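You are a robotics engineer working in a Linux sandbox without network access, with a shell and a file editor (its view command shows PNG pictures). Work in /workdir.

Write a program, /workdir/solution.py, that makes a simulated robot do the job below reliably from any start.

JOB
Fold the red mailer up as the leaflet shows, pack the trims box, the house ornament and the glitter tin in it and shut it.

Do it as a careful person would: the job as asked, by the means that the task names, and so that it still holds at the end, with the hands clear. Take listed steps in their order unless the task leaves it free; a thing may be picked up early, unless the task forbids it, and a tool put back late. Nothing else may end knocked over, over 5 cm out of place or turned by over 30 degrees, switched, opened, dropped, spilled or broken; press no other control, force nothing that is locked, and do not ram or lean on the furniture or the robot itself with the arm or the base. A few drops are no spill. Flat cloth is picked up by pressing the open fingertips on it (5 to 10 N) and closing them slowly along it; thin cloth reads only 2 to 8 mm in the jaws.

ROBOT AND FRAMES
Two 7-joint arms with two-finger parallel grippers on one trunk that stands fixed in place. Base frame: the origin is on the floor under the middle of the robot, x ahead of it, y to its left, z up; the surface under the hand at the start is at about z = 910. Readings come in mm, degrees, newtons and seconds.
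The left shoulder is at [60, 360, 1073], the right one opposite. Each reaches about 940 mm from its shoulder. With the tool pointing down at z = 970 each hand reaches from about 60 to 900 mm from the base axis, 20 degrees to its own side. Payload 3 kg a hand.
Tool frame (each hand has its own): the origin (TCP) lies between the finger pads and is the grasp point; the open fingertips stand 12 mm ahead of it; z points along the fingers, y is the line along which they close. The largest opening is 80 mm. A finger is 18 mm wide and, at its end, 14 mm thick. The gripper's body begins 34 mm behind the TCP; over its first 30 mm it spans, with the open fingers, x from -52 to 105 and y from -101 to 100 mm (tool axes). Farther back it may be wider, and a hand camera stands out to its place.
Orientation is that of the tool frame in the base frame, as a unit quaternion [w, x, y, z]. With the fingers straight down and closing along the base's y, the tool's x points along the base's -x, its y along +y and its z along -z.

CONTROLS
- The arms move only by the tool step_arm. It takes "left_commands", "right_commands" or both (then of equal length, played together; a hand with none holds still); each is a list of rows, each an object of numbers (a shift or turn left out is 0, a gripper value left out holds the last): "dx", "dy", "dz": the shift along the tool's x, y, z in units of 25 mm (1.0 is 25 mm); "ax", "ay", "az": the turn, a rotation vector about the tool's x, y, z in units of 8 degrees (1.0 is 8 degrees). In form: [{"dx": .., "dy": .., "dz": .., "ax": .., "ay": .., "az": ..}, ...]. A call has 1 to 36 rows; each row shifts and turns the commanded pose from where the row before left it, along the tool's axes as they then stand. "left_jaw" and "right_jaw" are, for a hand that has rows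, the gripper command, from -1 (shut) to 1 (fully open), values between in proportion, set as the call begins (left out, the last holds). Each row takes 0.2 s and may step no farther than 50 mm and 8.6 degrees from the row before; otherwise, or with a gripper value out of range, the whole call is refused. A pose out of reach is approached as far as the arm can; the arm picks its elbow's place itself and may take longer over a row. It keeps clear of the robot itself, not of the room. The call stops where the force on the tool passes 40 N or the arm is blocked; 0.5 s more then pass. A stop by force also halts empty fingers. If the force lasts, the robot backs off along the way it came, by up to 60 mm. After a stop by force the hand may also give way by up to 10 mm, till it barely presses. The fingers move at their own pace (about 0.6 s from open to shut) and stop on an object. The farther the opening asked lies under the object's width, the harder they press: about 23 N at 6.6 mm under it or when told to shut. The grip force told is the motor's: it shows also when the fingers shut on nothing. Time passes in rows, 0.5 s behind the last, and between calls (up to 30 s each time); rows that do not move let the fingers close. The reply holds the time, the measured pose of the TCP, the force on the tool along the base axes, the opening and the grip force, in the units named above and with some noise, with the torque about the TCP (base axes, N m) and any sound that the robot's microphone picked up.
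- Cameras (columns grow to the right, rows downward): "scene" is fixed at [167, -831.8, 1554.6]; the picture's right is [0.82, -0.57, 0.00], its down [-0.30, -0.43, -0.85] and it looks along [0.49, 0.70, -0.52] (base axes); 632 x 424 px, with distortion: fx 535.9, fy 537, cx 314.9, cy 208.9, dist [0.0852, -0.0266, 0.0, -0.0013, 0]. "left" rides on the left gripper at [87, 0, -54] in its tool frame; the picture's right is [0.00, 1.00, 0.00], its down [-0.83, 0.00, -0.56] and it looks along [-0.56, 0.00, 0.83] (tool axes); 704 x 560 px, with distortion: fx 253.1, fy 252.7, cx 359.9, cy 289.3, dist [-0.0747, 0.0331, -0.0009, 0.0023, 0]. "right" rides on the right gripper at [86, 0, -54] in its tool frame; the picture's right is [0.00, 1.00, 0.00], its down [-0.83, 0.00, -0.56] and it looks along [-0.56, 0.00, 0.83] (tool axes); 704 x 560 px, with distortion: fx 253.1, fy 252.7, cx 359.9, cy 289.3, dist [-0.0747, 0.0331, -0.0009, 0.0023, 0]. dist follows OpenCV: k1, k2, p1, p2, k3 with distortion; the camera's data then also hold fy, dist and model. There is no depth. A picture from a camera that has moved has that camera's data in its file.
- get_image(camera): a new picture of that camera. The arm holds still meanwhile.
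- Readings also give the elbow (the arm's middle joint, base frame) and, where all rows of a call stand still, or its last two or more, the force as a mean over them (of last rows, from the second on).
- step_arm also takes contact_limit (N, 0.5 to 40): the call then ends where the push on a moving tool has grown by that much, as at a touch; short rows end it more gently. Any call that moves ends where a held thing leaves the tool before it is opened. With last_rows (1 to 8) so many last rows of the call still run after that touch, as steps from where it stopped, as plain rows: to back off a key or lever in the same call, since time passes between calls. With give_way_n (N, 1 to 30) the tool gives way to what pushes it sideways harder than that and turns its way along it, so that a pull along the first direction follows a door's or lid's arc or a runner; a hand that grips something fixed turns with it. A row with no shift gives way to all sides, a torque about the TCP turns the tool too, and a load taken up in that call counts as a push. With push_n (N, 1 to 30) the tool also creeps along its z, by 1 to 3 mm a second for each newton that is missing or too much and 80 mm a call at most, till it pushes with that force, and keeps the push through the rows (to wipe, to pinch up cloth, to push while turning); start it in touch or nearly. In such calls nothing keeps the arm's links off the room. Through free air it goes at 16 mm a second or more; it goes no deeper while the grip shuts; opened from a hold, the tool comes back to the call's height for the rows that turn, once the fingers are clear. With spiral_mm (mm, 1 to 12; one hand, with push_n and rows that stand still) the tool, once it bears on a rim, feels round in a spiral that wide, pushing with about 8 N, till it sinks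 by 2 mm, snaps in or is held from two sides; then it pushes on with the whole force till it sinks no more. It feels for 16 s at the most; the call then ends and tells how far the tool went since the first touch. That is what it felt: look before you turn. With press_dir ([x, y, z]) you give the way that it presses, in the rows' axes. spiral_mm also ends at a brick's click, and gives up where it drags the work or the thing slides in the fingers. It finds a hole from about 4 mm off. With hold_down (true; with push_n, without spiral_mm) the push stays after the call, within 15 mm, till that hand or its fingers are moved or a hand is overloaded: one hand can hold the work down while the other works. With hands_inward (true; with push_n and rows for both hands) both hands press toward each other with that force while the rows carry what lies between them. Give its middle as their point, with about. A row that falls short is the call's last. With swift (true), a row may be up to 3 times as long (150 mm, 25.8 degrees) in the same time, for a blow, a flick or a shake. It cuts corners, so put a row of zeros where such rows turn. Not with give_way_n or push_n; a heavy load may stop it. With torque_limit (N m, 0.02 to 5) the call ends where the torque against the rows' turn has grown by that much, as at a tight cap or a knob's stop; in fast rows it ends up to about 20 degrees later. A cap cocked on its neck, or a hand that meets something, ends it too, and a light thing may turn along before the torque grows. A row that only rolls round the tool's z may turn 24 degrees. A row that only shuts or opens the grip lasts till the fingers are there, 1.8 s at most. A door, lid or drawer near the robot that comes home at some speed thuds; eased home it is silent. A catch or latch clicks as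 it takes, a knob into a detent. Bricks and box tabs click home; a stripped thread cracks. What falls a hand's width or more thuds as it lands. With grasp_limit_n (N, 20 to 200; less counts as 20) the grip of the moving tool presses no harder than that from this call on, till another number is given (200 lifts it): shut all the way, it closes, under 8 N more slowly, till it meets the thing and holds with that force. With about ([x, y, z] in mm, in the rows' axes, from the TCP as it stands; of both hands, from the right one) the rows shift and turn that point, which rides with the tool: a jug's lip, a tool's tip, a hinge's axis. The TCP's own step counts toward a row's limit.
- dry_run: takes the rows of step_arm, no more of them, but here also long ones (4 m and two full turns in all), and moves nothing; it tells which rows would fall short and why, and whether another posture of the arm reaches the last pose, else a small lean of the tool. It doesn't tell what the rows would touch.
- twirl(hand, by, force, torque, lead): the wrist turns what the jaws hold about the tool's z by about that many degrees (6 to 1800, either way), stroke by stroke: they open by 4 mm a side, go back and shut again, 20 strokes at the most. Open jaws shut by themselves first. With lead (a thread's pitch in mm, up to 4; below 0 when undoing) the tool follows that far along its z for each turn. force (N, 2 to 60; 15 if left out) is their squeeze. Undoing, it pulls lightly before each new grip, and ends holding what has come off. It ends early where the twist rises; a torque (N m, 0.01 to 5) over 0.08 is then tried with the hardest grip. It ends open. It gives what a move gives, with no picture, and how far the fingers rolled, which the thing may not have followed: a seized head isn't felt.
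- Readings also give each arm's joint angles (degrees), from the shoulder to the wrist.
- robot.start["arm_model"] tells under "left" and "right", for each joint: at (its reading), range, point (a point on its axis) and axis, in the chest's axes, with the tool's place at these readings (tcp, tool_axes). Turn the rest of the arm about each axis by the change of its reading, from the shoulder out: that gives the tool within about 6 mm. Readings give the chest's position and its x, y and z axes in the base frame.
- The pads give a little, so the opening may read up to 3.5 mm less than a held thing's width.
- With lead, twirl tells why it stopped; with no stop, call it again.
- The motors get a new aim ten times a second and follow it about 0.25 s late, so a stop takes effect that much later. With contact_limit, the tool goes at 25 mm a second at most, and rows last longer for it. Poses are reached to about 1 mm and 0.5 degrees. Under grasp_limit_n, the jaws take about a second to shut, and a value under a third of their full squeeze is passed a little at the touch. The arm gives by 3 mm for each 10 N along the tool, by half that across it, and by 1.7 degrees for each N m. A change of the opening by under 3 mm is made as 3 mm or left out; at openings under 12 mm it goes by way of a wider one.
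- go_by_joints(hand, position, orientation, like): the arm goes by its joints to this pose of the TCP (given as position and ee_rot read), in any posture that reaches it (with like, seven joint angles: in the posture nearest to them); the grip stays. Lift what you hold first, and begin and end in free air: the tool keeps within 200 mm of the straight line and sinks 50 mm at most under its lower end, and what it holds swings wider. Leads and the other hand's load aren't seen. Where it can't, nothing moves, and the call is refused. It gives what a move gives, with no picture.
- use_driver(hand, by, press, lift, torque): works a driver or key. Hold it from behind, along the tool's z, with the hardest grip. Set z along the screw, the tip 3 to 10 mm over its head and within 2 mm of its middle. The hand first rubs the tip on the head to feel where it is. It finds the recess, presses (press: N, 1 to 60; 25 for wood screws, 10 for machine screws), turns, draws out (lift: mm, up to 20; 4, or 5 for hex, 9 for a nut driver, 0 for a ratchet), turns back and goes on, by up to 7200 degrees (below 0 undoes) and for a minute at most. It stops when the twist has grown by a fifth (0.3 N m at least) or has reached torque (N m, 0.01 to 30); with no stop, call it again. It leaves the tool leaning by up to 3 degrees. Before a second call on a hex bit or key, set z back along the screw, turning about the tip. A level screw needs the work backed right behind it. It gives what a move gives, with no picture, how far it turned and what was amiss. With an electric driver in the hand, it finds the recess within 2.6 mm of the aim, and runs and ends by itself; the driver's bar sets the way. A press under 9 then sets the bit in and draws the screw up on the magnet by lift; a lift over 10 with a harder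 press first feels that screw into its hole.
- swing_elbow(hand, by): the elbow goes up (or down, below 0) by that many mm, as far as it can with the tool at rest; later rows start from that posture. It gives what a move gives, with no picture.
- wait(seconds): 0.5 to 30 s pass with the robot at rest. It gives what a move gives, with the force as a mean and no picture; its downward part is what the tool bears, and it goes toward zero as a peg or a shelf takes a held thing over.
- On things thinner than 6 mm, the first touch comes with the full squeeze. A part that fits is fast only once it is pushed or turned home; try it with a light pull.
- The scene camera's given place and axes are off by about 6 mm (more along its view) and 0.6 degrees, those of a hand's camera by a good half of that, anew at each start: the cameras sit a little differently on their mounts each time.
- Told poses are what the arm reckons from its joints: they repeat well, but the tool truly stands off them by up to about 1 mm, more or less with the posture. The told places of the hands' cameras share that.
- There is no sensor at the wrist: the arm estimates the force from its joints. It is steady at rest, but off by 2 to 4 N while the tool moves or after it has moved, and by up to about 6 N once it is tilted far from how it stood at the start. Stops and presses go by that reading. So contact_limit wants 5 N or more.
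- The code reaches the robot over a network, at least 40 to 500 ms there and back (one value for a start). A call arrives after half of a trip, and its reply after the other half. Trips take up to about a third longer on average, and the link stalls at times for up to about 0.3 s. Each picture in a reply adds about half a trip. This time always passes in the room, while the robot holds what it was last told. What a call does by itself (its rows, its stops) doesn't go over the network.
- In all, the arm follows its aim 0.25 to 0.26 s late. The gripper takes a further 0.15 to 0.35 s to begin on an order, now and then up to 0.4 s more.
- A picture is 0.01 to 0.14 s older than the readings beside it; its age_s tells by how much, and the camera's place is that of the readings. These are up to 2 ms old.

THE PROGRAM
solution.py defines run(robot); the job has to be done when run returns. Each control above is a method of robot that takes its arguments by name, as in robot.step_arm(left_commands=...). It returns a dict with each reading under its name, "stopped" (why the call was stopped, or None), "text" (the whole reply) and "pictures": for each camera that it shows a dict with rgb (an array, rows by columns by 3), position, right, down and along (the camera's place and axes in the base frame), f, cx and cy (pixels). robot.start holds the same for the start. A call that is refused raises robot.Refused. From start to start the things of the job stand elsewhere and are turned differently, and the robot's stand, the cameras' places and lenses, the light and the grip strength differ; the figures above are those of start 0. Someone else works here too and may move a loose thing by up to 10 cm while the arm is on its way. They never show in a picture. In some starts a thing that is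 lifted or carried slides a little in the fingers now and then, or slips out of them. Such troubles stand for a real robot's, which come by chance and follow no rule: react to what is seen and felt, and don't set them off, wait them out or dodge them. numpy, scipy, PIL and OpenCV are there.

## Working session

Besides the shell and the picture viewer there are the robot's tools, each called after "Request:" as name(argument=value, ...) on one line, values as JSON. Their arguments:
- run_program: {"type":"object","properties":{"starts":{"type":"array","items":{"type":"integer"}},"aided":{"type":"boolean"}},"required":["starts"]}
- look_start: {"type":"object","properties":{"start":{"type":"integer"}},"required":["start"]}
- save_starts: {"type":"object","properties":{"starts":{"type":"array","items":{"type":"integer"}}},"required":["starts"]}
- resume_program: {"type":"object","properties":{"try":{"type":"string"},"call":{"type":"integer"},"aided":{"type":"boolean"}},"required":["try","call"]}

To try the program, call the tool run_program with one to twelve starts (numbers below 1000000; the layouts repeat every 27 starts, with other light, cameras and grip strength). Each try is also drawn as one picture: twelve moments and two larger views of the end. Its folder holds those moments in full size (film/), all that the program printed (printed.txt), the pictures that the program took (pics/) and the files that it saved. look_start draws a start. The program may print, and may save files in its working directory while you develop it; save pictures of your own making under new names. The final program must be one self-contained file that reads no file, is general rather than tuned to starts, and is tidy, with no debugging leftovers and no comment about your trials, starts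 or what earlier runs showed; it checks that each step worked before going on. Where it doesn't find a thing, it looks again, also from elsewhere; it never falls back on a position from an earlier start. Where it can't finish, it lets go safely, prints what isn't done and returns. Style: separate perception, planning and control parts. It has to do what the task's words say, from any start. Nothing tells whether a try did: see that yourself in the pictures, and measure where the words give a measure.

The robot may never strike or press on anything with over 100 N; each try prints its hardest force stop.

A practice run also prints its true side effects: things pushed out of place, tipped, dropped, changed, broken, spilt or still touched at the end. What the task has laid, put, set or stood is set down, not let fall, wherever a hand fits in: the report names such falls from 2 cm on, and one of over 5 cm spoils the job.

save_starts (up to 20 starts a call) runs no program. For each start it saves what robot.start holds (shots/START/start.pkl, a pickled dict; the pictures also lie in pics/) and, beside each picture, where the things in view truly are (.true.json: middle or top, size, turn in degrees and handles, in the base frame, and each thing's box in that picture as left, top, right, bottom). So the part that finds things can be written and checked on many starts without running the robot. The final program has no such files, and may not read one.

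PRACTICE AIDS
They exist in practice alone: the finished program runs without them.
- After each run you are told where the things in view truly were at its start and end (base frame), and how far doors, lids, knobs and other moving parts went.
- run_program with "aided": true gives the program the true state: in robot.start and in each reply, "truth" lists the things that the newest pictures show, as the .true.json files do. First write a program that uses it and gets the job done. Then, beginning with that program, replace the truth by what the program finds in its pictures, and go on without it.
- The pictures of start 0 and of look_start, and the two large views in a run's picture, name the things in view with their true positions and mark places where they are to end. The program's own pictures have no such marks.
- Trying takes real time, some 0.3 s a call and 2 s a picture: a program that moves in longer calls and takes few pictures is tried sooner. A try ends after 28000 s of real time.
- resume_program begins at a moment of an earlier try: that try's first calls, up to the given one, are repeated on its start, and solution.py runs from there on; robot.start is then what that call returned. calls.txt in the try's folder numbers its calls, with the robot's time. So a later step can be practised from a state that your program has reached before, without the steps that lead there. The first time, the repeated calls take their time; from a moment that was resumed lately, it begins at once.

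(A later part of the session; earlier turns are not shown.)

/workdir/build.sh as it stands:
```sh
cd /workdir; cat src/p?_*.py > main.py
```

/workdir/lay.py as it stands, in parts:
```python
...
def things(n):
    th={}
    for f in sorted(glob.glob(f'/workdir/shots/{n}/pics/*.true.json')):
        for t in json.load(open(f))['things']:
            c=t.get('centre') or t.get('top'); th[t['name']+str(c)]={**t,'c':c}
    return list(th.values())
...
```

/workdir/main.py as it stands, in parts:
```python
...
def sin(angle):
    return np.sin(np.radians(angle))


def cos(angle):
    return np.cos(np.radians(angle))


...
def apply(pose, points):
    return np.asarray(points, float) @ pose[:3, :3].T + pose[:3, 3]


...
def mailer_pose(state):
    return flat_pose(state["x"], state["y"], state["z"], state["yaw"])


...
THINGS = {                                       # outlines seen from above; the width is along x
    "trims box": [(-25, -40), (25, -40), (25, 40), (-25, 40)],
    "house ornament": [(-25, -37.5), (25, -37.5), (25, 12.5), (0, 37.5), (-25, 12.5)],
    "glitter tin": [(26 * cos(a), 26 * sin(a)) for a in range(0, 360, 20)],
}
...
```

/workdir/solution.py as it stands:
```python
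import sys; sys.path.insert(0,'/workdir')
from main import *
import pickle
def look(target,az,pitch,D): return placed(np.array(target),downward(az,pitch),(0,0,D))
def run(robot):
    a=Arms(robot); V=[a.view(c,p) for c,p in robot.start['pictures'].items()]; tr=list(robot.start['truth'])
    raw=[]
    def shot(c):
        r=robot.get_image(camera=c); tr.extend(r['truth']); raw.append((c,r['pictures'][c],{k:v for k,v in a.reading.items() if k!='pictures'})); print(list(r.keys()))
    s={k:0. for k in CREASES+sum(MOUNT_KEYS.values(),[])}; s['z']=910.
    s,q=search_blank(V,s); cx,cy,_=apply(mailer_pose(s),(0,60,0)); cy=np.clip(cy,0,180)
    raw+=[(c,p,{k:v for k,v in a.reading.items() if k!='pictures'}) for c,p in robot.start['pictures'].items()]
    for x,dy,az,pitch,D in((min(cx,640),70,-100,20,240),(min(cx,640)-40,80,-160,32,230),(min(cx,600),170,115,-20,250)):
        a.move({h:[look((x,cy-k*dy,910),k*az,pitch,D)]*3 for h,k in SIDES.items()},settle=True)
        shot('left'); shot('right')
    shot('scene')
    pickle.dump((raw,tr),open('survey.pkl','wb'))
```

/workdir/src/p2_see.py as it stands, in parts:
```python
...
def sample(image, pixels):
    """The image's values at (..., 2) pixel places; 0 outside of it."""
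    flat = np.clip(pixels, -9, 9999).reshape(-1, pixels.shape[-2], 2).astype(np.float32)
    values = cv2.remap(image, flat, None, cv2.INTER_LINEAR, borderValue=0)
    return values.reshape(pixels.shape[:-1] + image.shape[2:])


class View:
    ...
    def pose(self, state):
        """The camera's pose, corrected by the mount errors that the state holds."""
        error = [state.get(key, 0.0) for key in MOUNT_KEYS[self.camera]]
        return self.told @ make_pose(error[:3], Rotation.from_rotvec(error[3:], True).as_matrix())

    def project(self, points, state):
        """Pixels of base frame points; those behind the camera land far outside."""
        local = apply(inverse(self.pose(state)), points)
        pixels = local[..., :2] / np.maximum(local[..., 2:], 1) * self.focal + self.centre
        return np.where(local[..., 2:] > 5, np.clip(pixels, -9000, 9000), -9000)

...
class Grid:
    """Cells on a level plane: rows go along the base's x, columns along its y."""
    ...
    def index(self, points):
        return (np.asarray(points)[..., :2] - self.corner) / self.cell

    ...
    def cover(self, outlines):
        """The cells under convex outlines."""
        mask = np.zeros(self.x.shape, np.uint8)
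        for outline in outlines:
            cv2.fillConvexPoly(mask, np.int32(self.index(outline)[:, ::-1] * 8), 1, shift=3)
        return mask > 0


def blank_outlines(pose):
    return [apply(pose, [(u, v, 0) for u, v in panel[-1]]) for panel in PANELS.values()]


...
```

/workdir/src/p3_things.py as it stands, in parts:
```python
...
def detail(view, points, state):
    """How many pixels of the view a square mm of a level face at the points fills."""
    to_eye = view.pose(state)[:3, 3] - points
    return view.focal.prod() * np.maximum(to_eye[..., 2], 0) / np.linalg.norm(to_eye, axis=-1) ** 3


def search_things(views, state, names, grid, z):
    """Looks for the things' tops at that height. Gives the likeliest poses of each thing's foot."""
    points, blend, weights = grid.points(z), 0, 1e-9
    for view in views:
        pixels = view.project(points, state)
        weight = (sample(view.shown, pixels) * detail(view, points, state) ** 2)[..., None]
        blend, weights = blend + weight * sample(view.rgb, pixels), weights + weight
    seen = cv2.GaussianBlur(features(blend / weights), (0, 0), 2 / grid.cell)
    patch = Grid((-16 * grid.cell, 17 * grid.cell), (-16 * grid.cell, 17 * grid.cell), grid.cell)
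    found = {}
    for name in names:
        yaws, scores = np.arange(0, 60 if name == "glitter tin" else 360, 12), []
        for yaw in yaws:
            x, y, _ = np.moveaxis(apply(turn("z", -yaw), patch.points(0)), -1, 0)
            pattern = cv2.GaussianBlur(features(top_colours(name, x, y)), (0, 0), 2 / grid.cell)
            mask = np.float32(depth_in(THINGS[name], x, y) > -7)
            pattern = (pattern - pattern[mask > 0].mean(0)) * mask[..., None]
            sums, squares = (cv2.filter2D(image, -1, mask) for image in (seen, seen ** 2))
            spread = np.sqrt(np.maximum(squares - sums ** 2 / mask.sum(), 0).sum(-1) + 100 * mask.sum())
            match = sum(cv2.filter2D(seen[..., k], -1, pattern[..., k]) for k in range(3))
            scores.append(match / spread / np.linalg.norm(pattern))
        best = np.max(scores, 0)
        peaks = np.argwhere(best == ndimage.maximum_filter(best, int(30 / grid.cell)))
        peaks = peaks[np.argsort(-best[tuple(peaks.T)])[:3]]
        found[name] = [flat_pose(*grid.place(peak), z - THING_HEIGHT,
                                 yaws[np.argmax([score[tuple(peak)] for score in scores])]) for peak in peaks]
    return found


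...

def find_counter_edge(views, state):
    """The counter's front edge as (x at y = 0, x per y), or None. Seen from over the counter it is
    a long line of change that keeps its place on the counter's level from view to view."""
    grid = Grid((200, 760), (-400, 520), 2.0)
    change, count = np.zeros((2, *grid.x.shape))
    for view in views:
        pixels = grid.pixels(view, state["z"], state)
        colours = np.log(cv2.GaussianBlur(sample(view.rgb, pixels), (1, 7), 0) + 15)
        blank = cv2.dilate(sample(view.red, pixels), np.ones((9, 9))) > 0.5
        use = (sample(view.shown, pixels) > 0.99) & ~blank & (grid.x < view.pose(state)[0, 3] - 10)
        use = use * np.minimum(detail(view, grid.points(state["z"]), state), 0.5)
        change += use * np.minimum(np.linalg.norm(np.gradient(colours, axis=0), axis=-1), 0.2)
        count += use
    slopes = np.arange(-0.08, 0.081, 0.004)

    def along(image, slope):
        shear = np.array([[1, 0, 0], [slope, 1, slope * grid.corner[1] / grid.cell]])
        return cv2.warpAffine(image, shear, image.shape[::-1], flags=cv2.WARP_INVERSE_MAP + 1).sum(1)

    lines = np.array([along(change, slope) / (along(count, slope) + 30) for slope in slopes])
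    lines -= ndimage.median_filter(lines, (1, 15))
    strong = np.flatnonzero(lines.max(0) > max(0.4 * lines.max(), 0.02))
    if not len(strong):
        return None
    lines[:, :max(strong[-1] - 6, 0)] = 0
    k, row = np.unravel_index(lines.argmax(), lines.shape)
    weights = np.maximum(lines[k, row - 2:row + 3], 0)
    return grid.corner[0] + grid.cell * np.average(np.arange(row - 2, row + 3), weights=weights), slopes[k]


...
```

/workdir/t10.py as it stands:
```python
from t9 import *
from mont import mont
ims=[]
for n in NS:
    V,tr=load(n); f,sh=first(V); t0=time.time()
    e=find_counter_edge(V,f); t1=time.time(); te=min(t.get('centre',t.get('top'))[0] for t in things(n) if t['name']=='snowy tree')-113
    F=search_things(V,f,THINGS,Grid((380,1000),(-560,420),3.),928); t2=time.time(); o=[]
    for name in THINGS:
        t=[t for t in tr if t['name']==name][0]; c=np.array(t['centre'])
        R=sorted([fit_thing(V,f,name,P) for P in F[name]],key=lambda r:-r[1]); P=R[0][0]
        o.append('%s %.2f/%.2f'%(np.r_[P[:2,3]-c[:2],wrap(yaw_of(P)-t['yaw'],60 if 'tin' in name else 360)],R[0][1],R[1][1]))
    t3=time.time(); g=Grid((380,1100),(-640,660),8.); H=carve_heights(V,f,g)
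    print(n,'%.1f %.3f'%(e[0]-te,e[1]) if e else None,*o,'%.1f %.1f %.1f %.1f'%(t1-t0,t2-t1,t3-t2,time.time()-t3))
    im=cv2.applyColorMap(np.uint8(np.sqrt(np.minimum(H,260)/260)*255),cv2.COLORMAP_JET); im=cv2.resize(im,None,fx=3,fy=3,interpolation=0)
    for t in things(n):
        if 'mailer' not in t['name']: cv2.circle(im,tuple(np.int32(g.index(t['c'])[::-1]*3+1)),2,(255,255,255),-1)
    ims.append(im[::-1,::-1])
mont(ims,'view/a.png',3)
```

View /workdir/view/a.png

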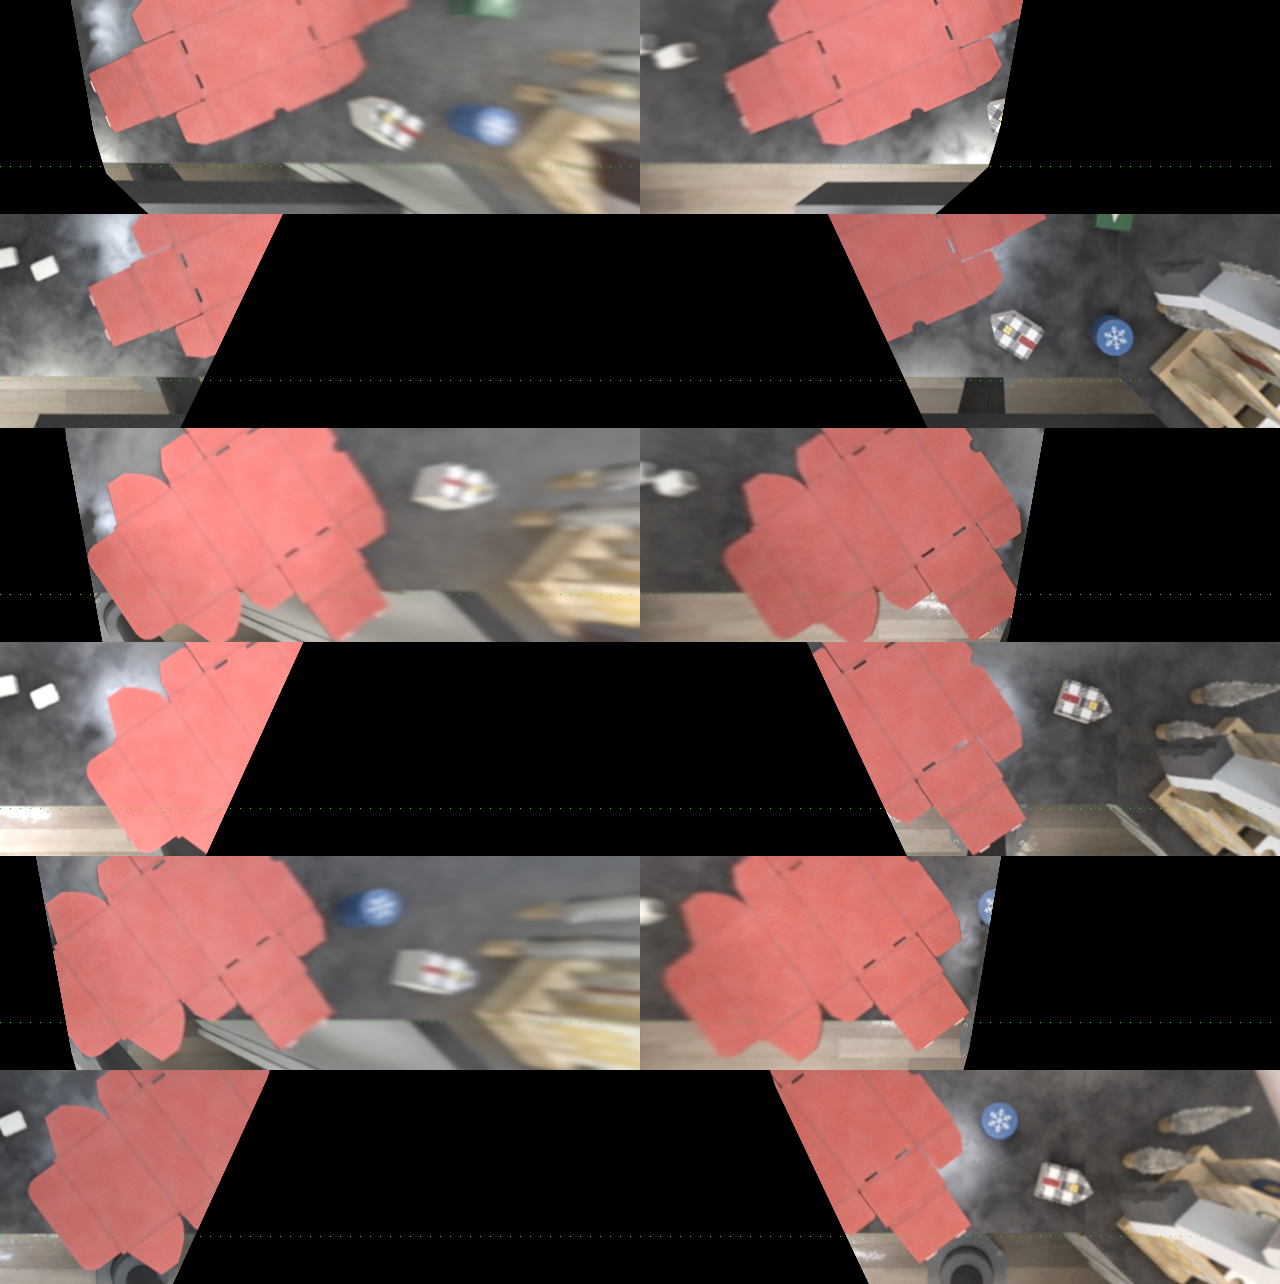

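```bash
cd /workdir; grep -h "N=\|cage" runs/060_start2/solution.py | cut -c1-250; python3 -c "
from lay import things
print([t['c'] for t in things(2) if 'tree' in t['name'] or t['name']=='red mailer'])"; python3 - <<'E'
s=open('/workdir/src/p3_things.py').read()
i=s.index('def find_counter_edge')
s=s[:i]+'''def bare_counter(view, state):
    """Which pixels have the colour of the counter round the mailer, and which are also smooth."""
    ring = apply(mailer_pose(state), [(280 * cos(a), 70 + 260 * sin(a), 0) for a in range(0, 360, 3)])
    ring = view.project(ring, state)
    colours = sample(view.rgb, ring)[sample(view.shown, ring) > 0.99]
    if len(colours) < 15:
        return np.zeros((2, *view.shown.shape), np.float32)
    level = colours.mean(1)
    relative = (view.rgb + 10) / (np.median(colours[level <= np.percentile(level, 70)], 0) + 10)
    plain = (relative.max(-1) < 1.9) & (np.ptp(relative, axis=-1) < 0.22 * relative.mean(-1))
    shade = np.log(relative.mean(-1))
    rough = np.abs(cv2.GaussianBlur(shade, (0, 0), 0.8) - cv2.GaussianBlur(shade, (0, 0), 3))
    smooth = cv2.GaussianBlur(rough, (0, 0), 3) < SM
    return np.float32([plain * view.shown, (plain & smooth) * view.shown])
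SM=0.02


def find_counter_edge(views, state):
    """The counter's front edge as (x at y = 0, x per y), or None. Seen from over the counter it is
    a long line of change, with bare counter behind it, that keeps its place from view to view."""
    grid = Grid((200, 760), (-400, 520), 2.0)
    slopes = np.arange(-0.06, 0.061, 0.003)
    lines = 0
    for view in views:
        pixels = grid.pixels(view, state["z"], state)
        colours = np.log(cv2.GaussianBlur(sample(view.rgb, pixels), (7, 1), 0) + 15)
        change = np.minimum(np.linalg.norm(np.gradient(colours, axis=0), axis=-1), 0.2)
        blank = cv2.dilate(sample(view.red, pixels), np.ones((9, 9))) > 0.5
        behind = np.roll(cv2.blur(sample(bare_counter(view, state)[0], pixels), (1, 15)), -11, 0)
        change *= (sample(view.shown, pixels) > 0.99) & ~blank & (grid.x < view.pose(state)[0, 3] - 10)
        change *= behind * np.minimum(detail(view, grid.points(state["z"]), state), 0.5)
        shears = [np.array([[1, 0, 0], [k, 1, k * grid.corner[1] / grid.cell]]) for k in slopes]
        sums = np.array([cv2.warpAffine(change, shear, change.shape[::-1],
                                        flags=cv2.WARP_INVERSE_MAP + cv2.INTER_LINEAR).sum(1) for shear in shears])
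        lines = lines + np.sqrt(np.maximum(sums - ndimage.median_filter(sums, (1, 15)), 0) + 0.5) - np.sqrt(0.5)
    k, row = np.unravel_index(lines[:, 2:-2].argmax(), lines[:, 2:-2].shape)
    peak = lines[k, row:row + 5]
    print('%.1f %.1f'%(peak.max(),np.delete(lines,np.arange(row-6,row+10)%280,1).max()),end=' ')
    if peak.max() < 2:
        return None
    return grid.corner[0] + grid.cell * np.average(row + np.arange(5), weights=peak ** 2), slopes[k]


def carve_heights(views, state, grid):
    """How high something may stand on each cell: all that no view sees through to bare counter."""
    levels = np.array([3, 12, 24, 40, 60, 85, 110, 150, 200, 260])
    points = np.array([grid.points(state["z"] + level) for level in levels])
    open_ground, free = np.zeros(grid.x.shape, bool), np.zeros(points.shape[:-1], bool)
    for view in views:
        plain, smooth = bare_counter(view, state)
        pixels, red = view.project(points, state), np.float32(view.red > 0.8) * view.shown
        open_ground |= sample(cv2.erode(plain + red, np.ones((3, 3))), pixels[0]) > 0.99
        free |= sample(smooth + cv2.erode(red, np.ones((3, 3))), pixels) > 0.99
    open_ground |= ndimage.binary_dilation(grid.cover(blank_outlines(mailer_pose(state))))
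    heights = np.concatenate([[0], levels[1:], [500]])[np.cumprod(~free, 0).sum(0)]
    return np.where(ndimage.binary_dilation(~open_ground), heights, 0.0)
'''
open('/workdir/src/p3_things.py','w').write(s)
s=open('/workdir/t10.py').read()
s=s.replace("F=search_things(V,f,THINGS,","F=search_things(V,f,[],").replace("for name in THINGS:","for name in []:").replace("-113","-108")
open('/workdir/t12.py','w').write(s)
E
bash build.sh; python3 t12.py
```

```text
    b=Bot(robot); M=T([630,126,910],Rz(-92)); N=T([550,130,910],Rz(-90)); cage(b,M,N,-1); log('== front',b.n); s_front(b,b.mailer())
[[630.0, 126.0, 911.0], [565.0, -257.0, 957.0], [618.0, -310.0, 957.0]]
6.3 3.7 0 0.3 0.000 1.5 0.1 0.0 1.0
5.5 4.3 1 -1.5 0.000 1.1 0.1 0.0 0.8
6.8 4.8 3 0.5 0.000 1.3 0.1 0.0 1.0
5.8 5.3 6 -141.2 -0.006 1.4 0.1 0.0 0.8
4.0 3.6 8 0.1 0.000 1.3 0.1 0.0 0.9
9.5 3.5 11 0.2 0.000 1.2 0.1 0.0 0.8
6.3 4.2 15 -0.8 0.000 1.5 0.1 0.0 1.0
13.2 3.8 17 -0.4 0.000 1.4 0.1 0.0 1.0
8.3 4.7 19 -0.3 0.000 1.4 0.1 0.0 0.9
11.4 3.9 22 -0.9 0.000 1.5 0.1 0.0 1.1
4.1 3.2 24 -184.2 0.000 1.4 0.1 0.0 1.0
6.0 3.7 26 2.5 -0.003 1.4 0.1 0.0 1.0
```

View /workdir/view/a.png

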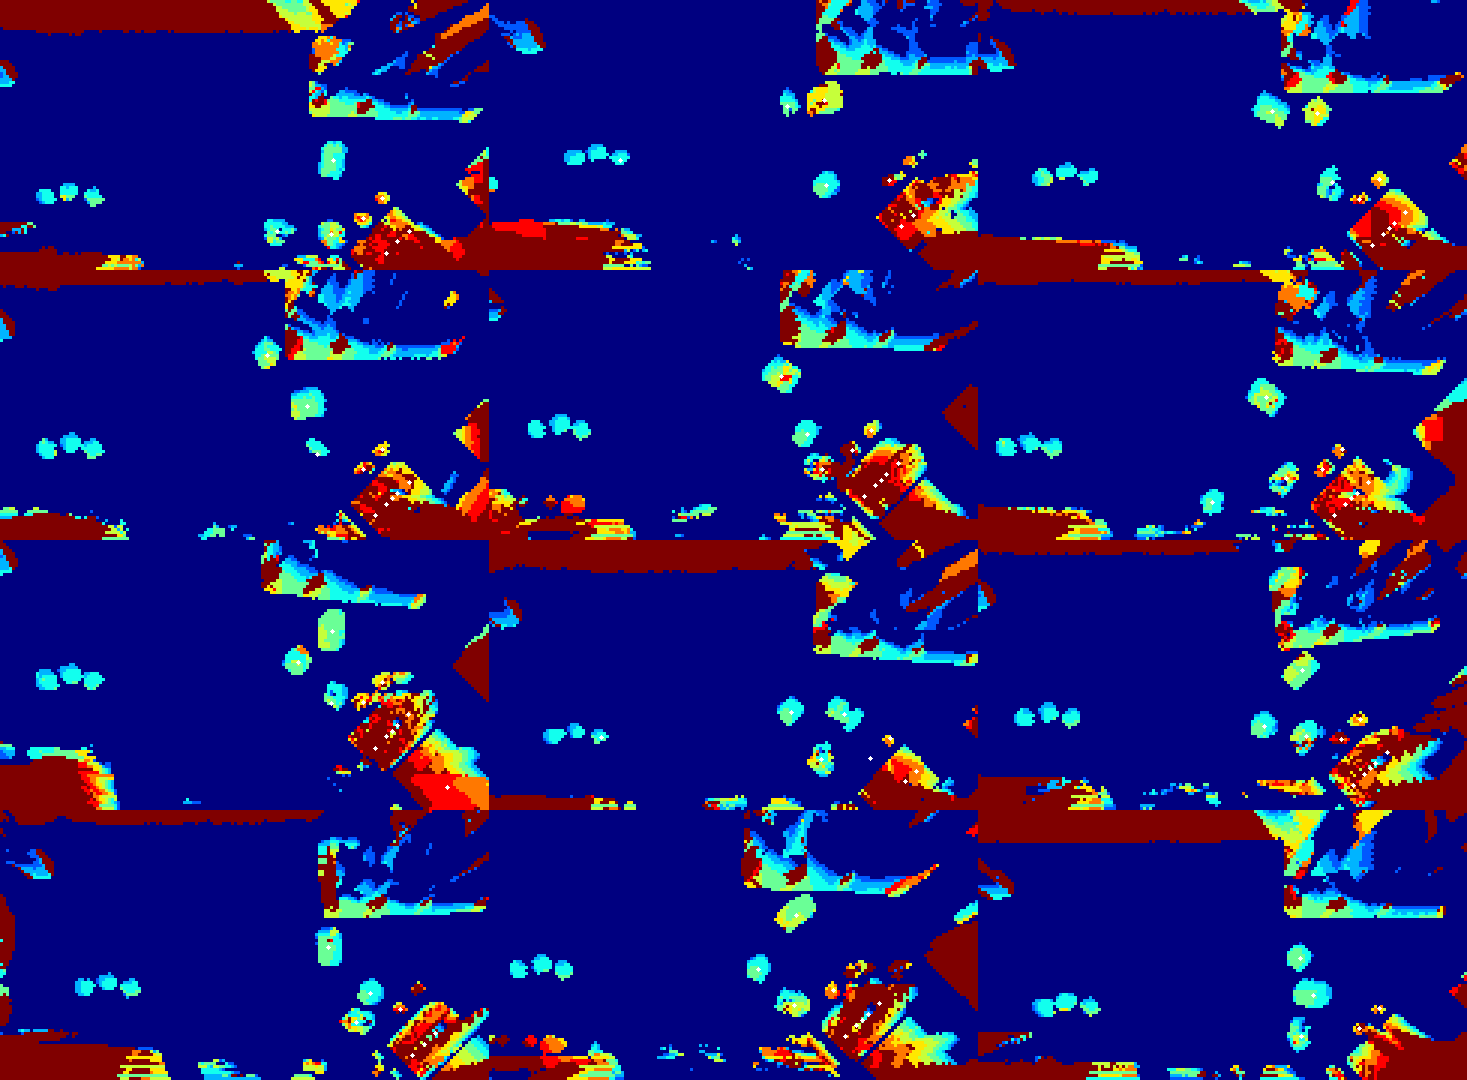

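```bash
cd /workdir; python3 - <<'E'
s=open('/workdir/src/p3_things.py').read()
s=s.replace("""        behind = np.roll(cv2.blur(sample(bare_counter(view, state)[0], pixels), (1, 15)), -11, 0)
""","""        plain = sample(bare_counter(view, state)[0], pixels)
        foreign = sample(view.shown, pixels) * (1 - plain) * ~blank
        behind = np.roll(cv2.blur(plain, (1, 9)), -8, 0) * (1 - np.roll(cv2.blur(foreign, (1, 61)), -34, 0)) ** 2
""")
s=s.replace("""        pixels, red = view.project(points, state), np.float32(view.red > 0.8) * view.shown
        open_ground |= sample(cv2.erode(plain + red, np.ones((3, 3))), pixels[0]) > 0.99
        free |= sample(smooth + cv2.erode(red, np.ones((3, 3))), pixels) > 0.99
""","""        pixels = view.project(points, state)
        open_ground |= sample(cv2.erode(plain, np.ones((3, 3))), pixels[0]) > 0.99
        free |= sample(smooth, pixels) > 0.99
""")
s=s.replace("< SM","< 0.02").replace("SM=0.02\n","")
open('/workdir/src/p3_things.py','w').write(s)
E
bash build.sh; sed -i 's/mont(ims,.view\/a.png.,3)/mont(ims,"view\/a.png",3,.7)/' t12.py; python3 t12.py
```

```text
6.0 2.3 0 0.3 0.000 1.4 0.1 0.0 0.9
5.4 2.6 1 -1.5 0.000 1.4 0.1 0.0 1.0
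7.2 2.8 3 0.4 0.000 1.4 0.1 0.0 0.9
5.3 3.7 6 -0.2 -0.003 1.2 0.1 0.0 0.8
4.1 2.6 8 0.1 0.000 1.1 0.1 0.0 0.7
9.1 1.9 11 0.2 0.000 1.1 0.1 0.0 0.9
6.1 3.3 15 -0.6 0.000 1.4 0.1 0.0 0.9
12.8 2.5 17 -0.5 0.000 1.4 0.1 0.0 0.9
8.0 2.0 19 -0.8 0.003 1.3 0.1 0.0 0.9
11.1 2.2 22 -0.9 0.000 1.3 0.1 0.0 0.9
3.1 1.8 24 -0.4 0.000 1.2 0.1 0.0 0.8
5.6 2.6 26 2.1 0.000 1.4 0.1 0.0 1.0
```

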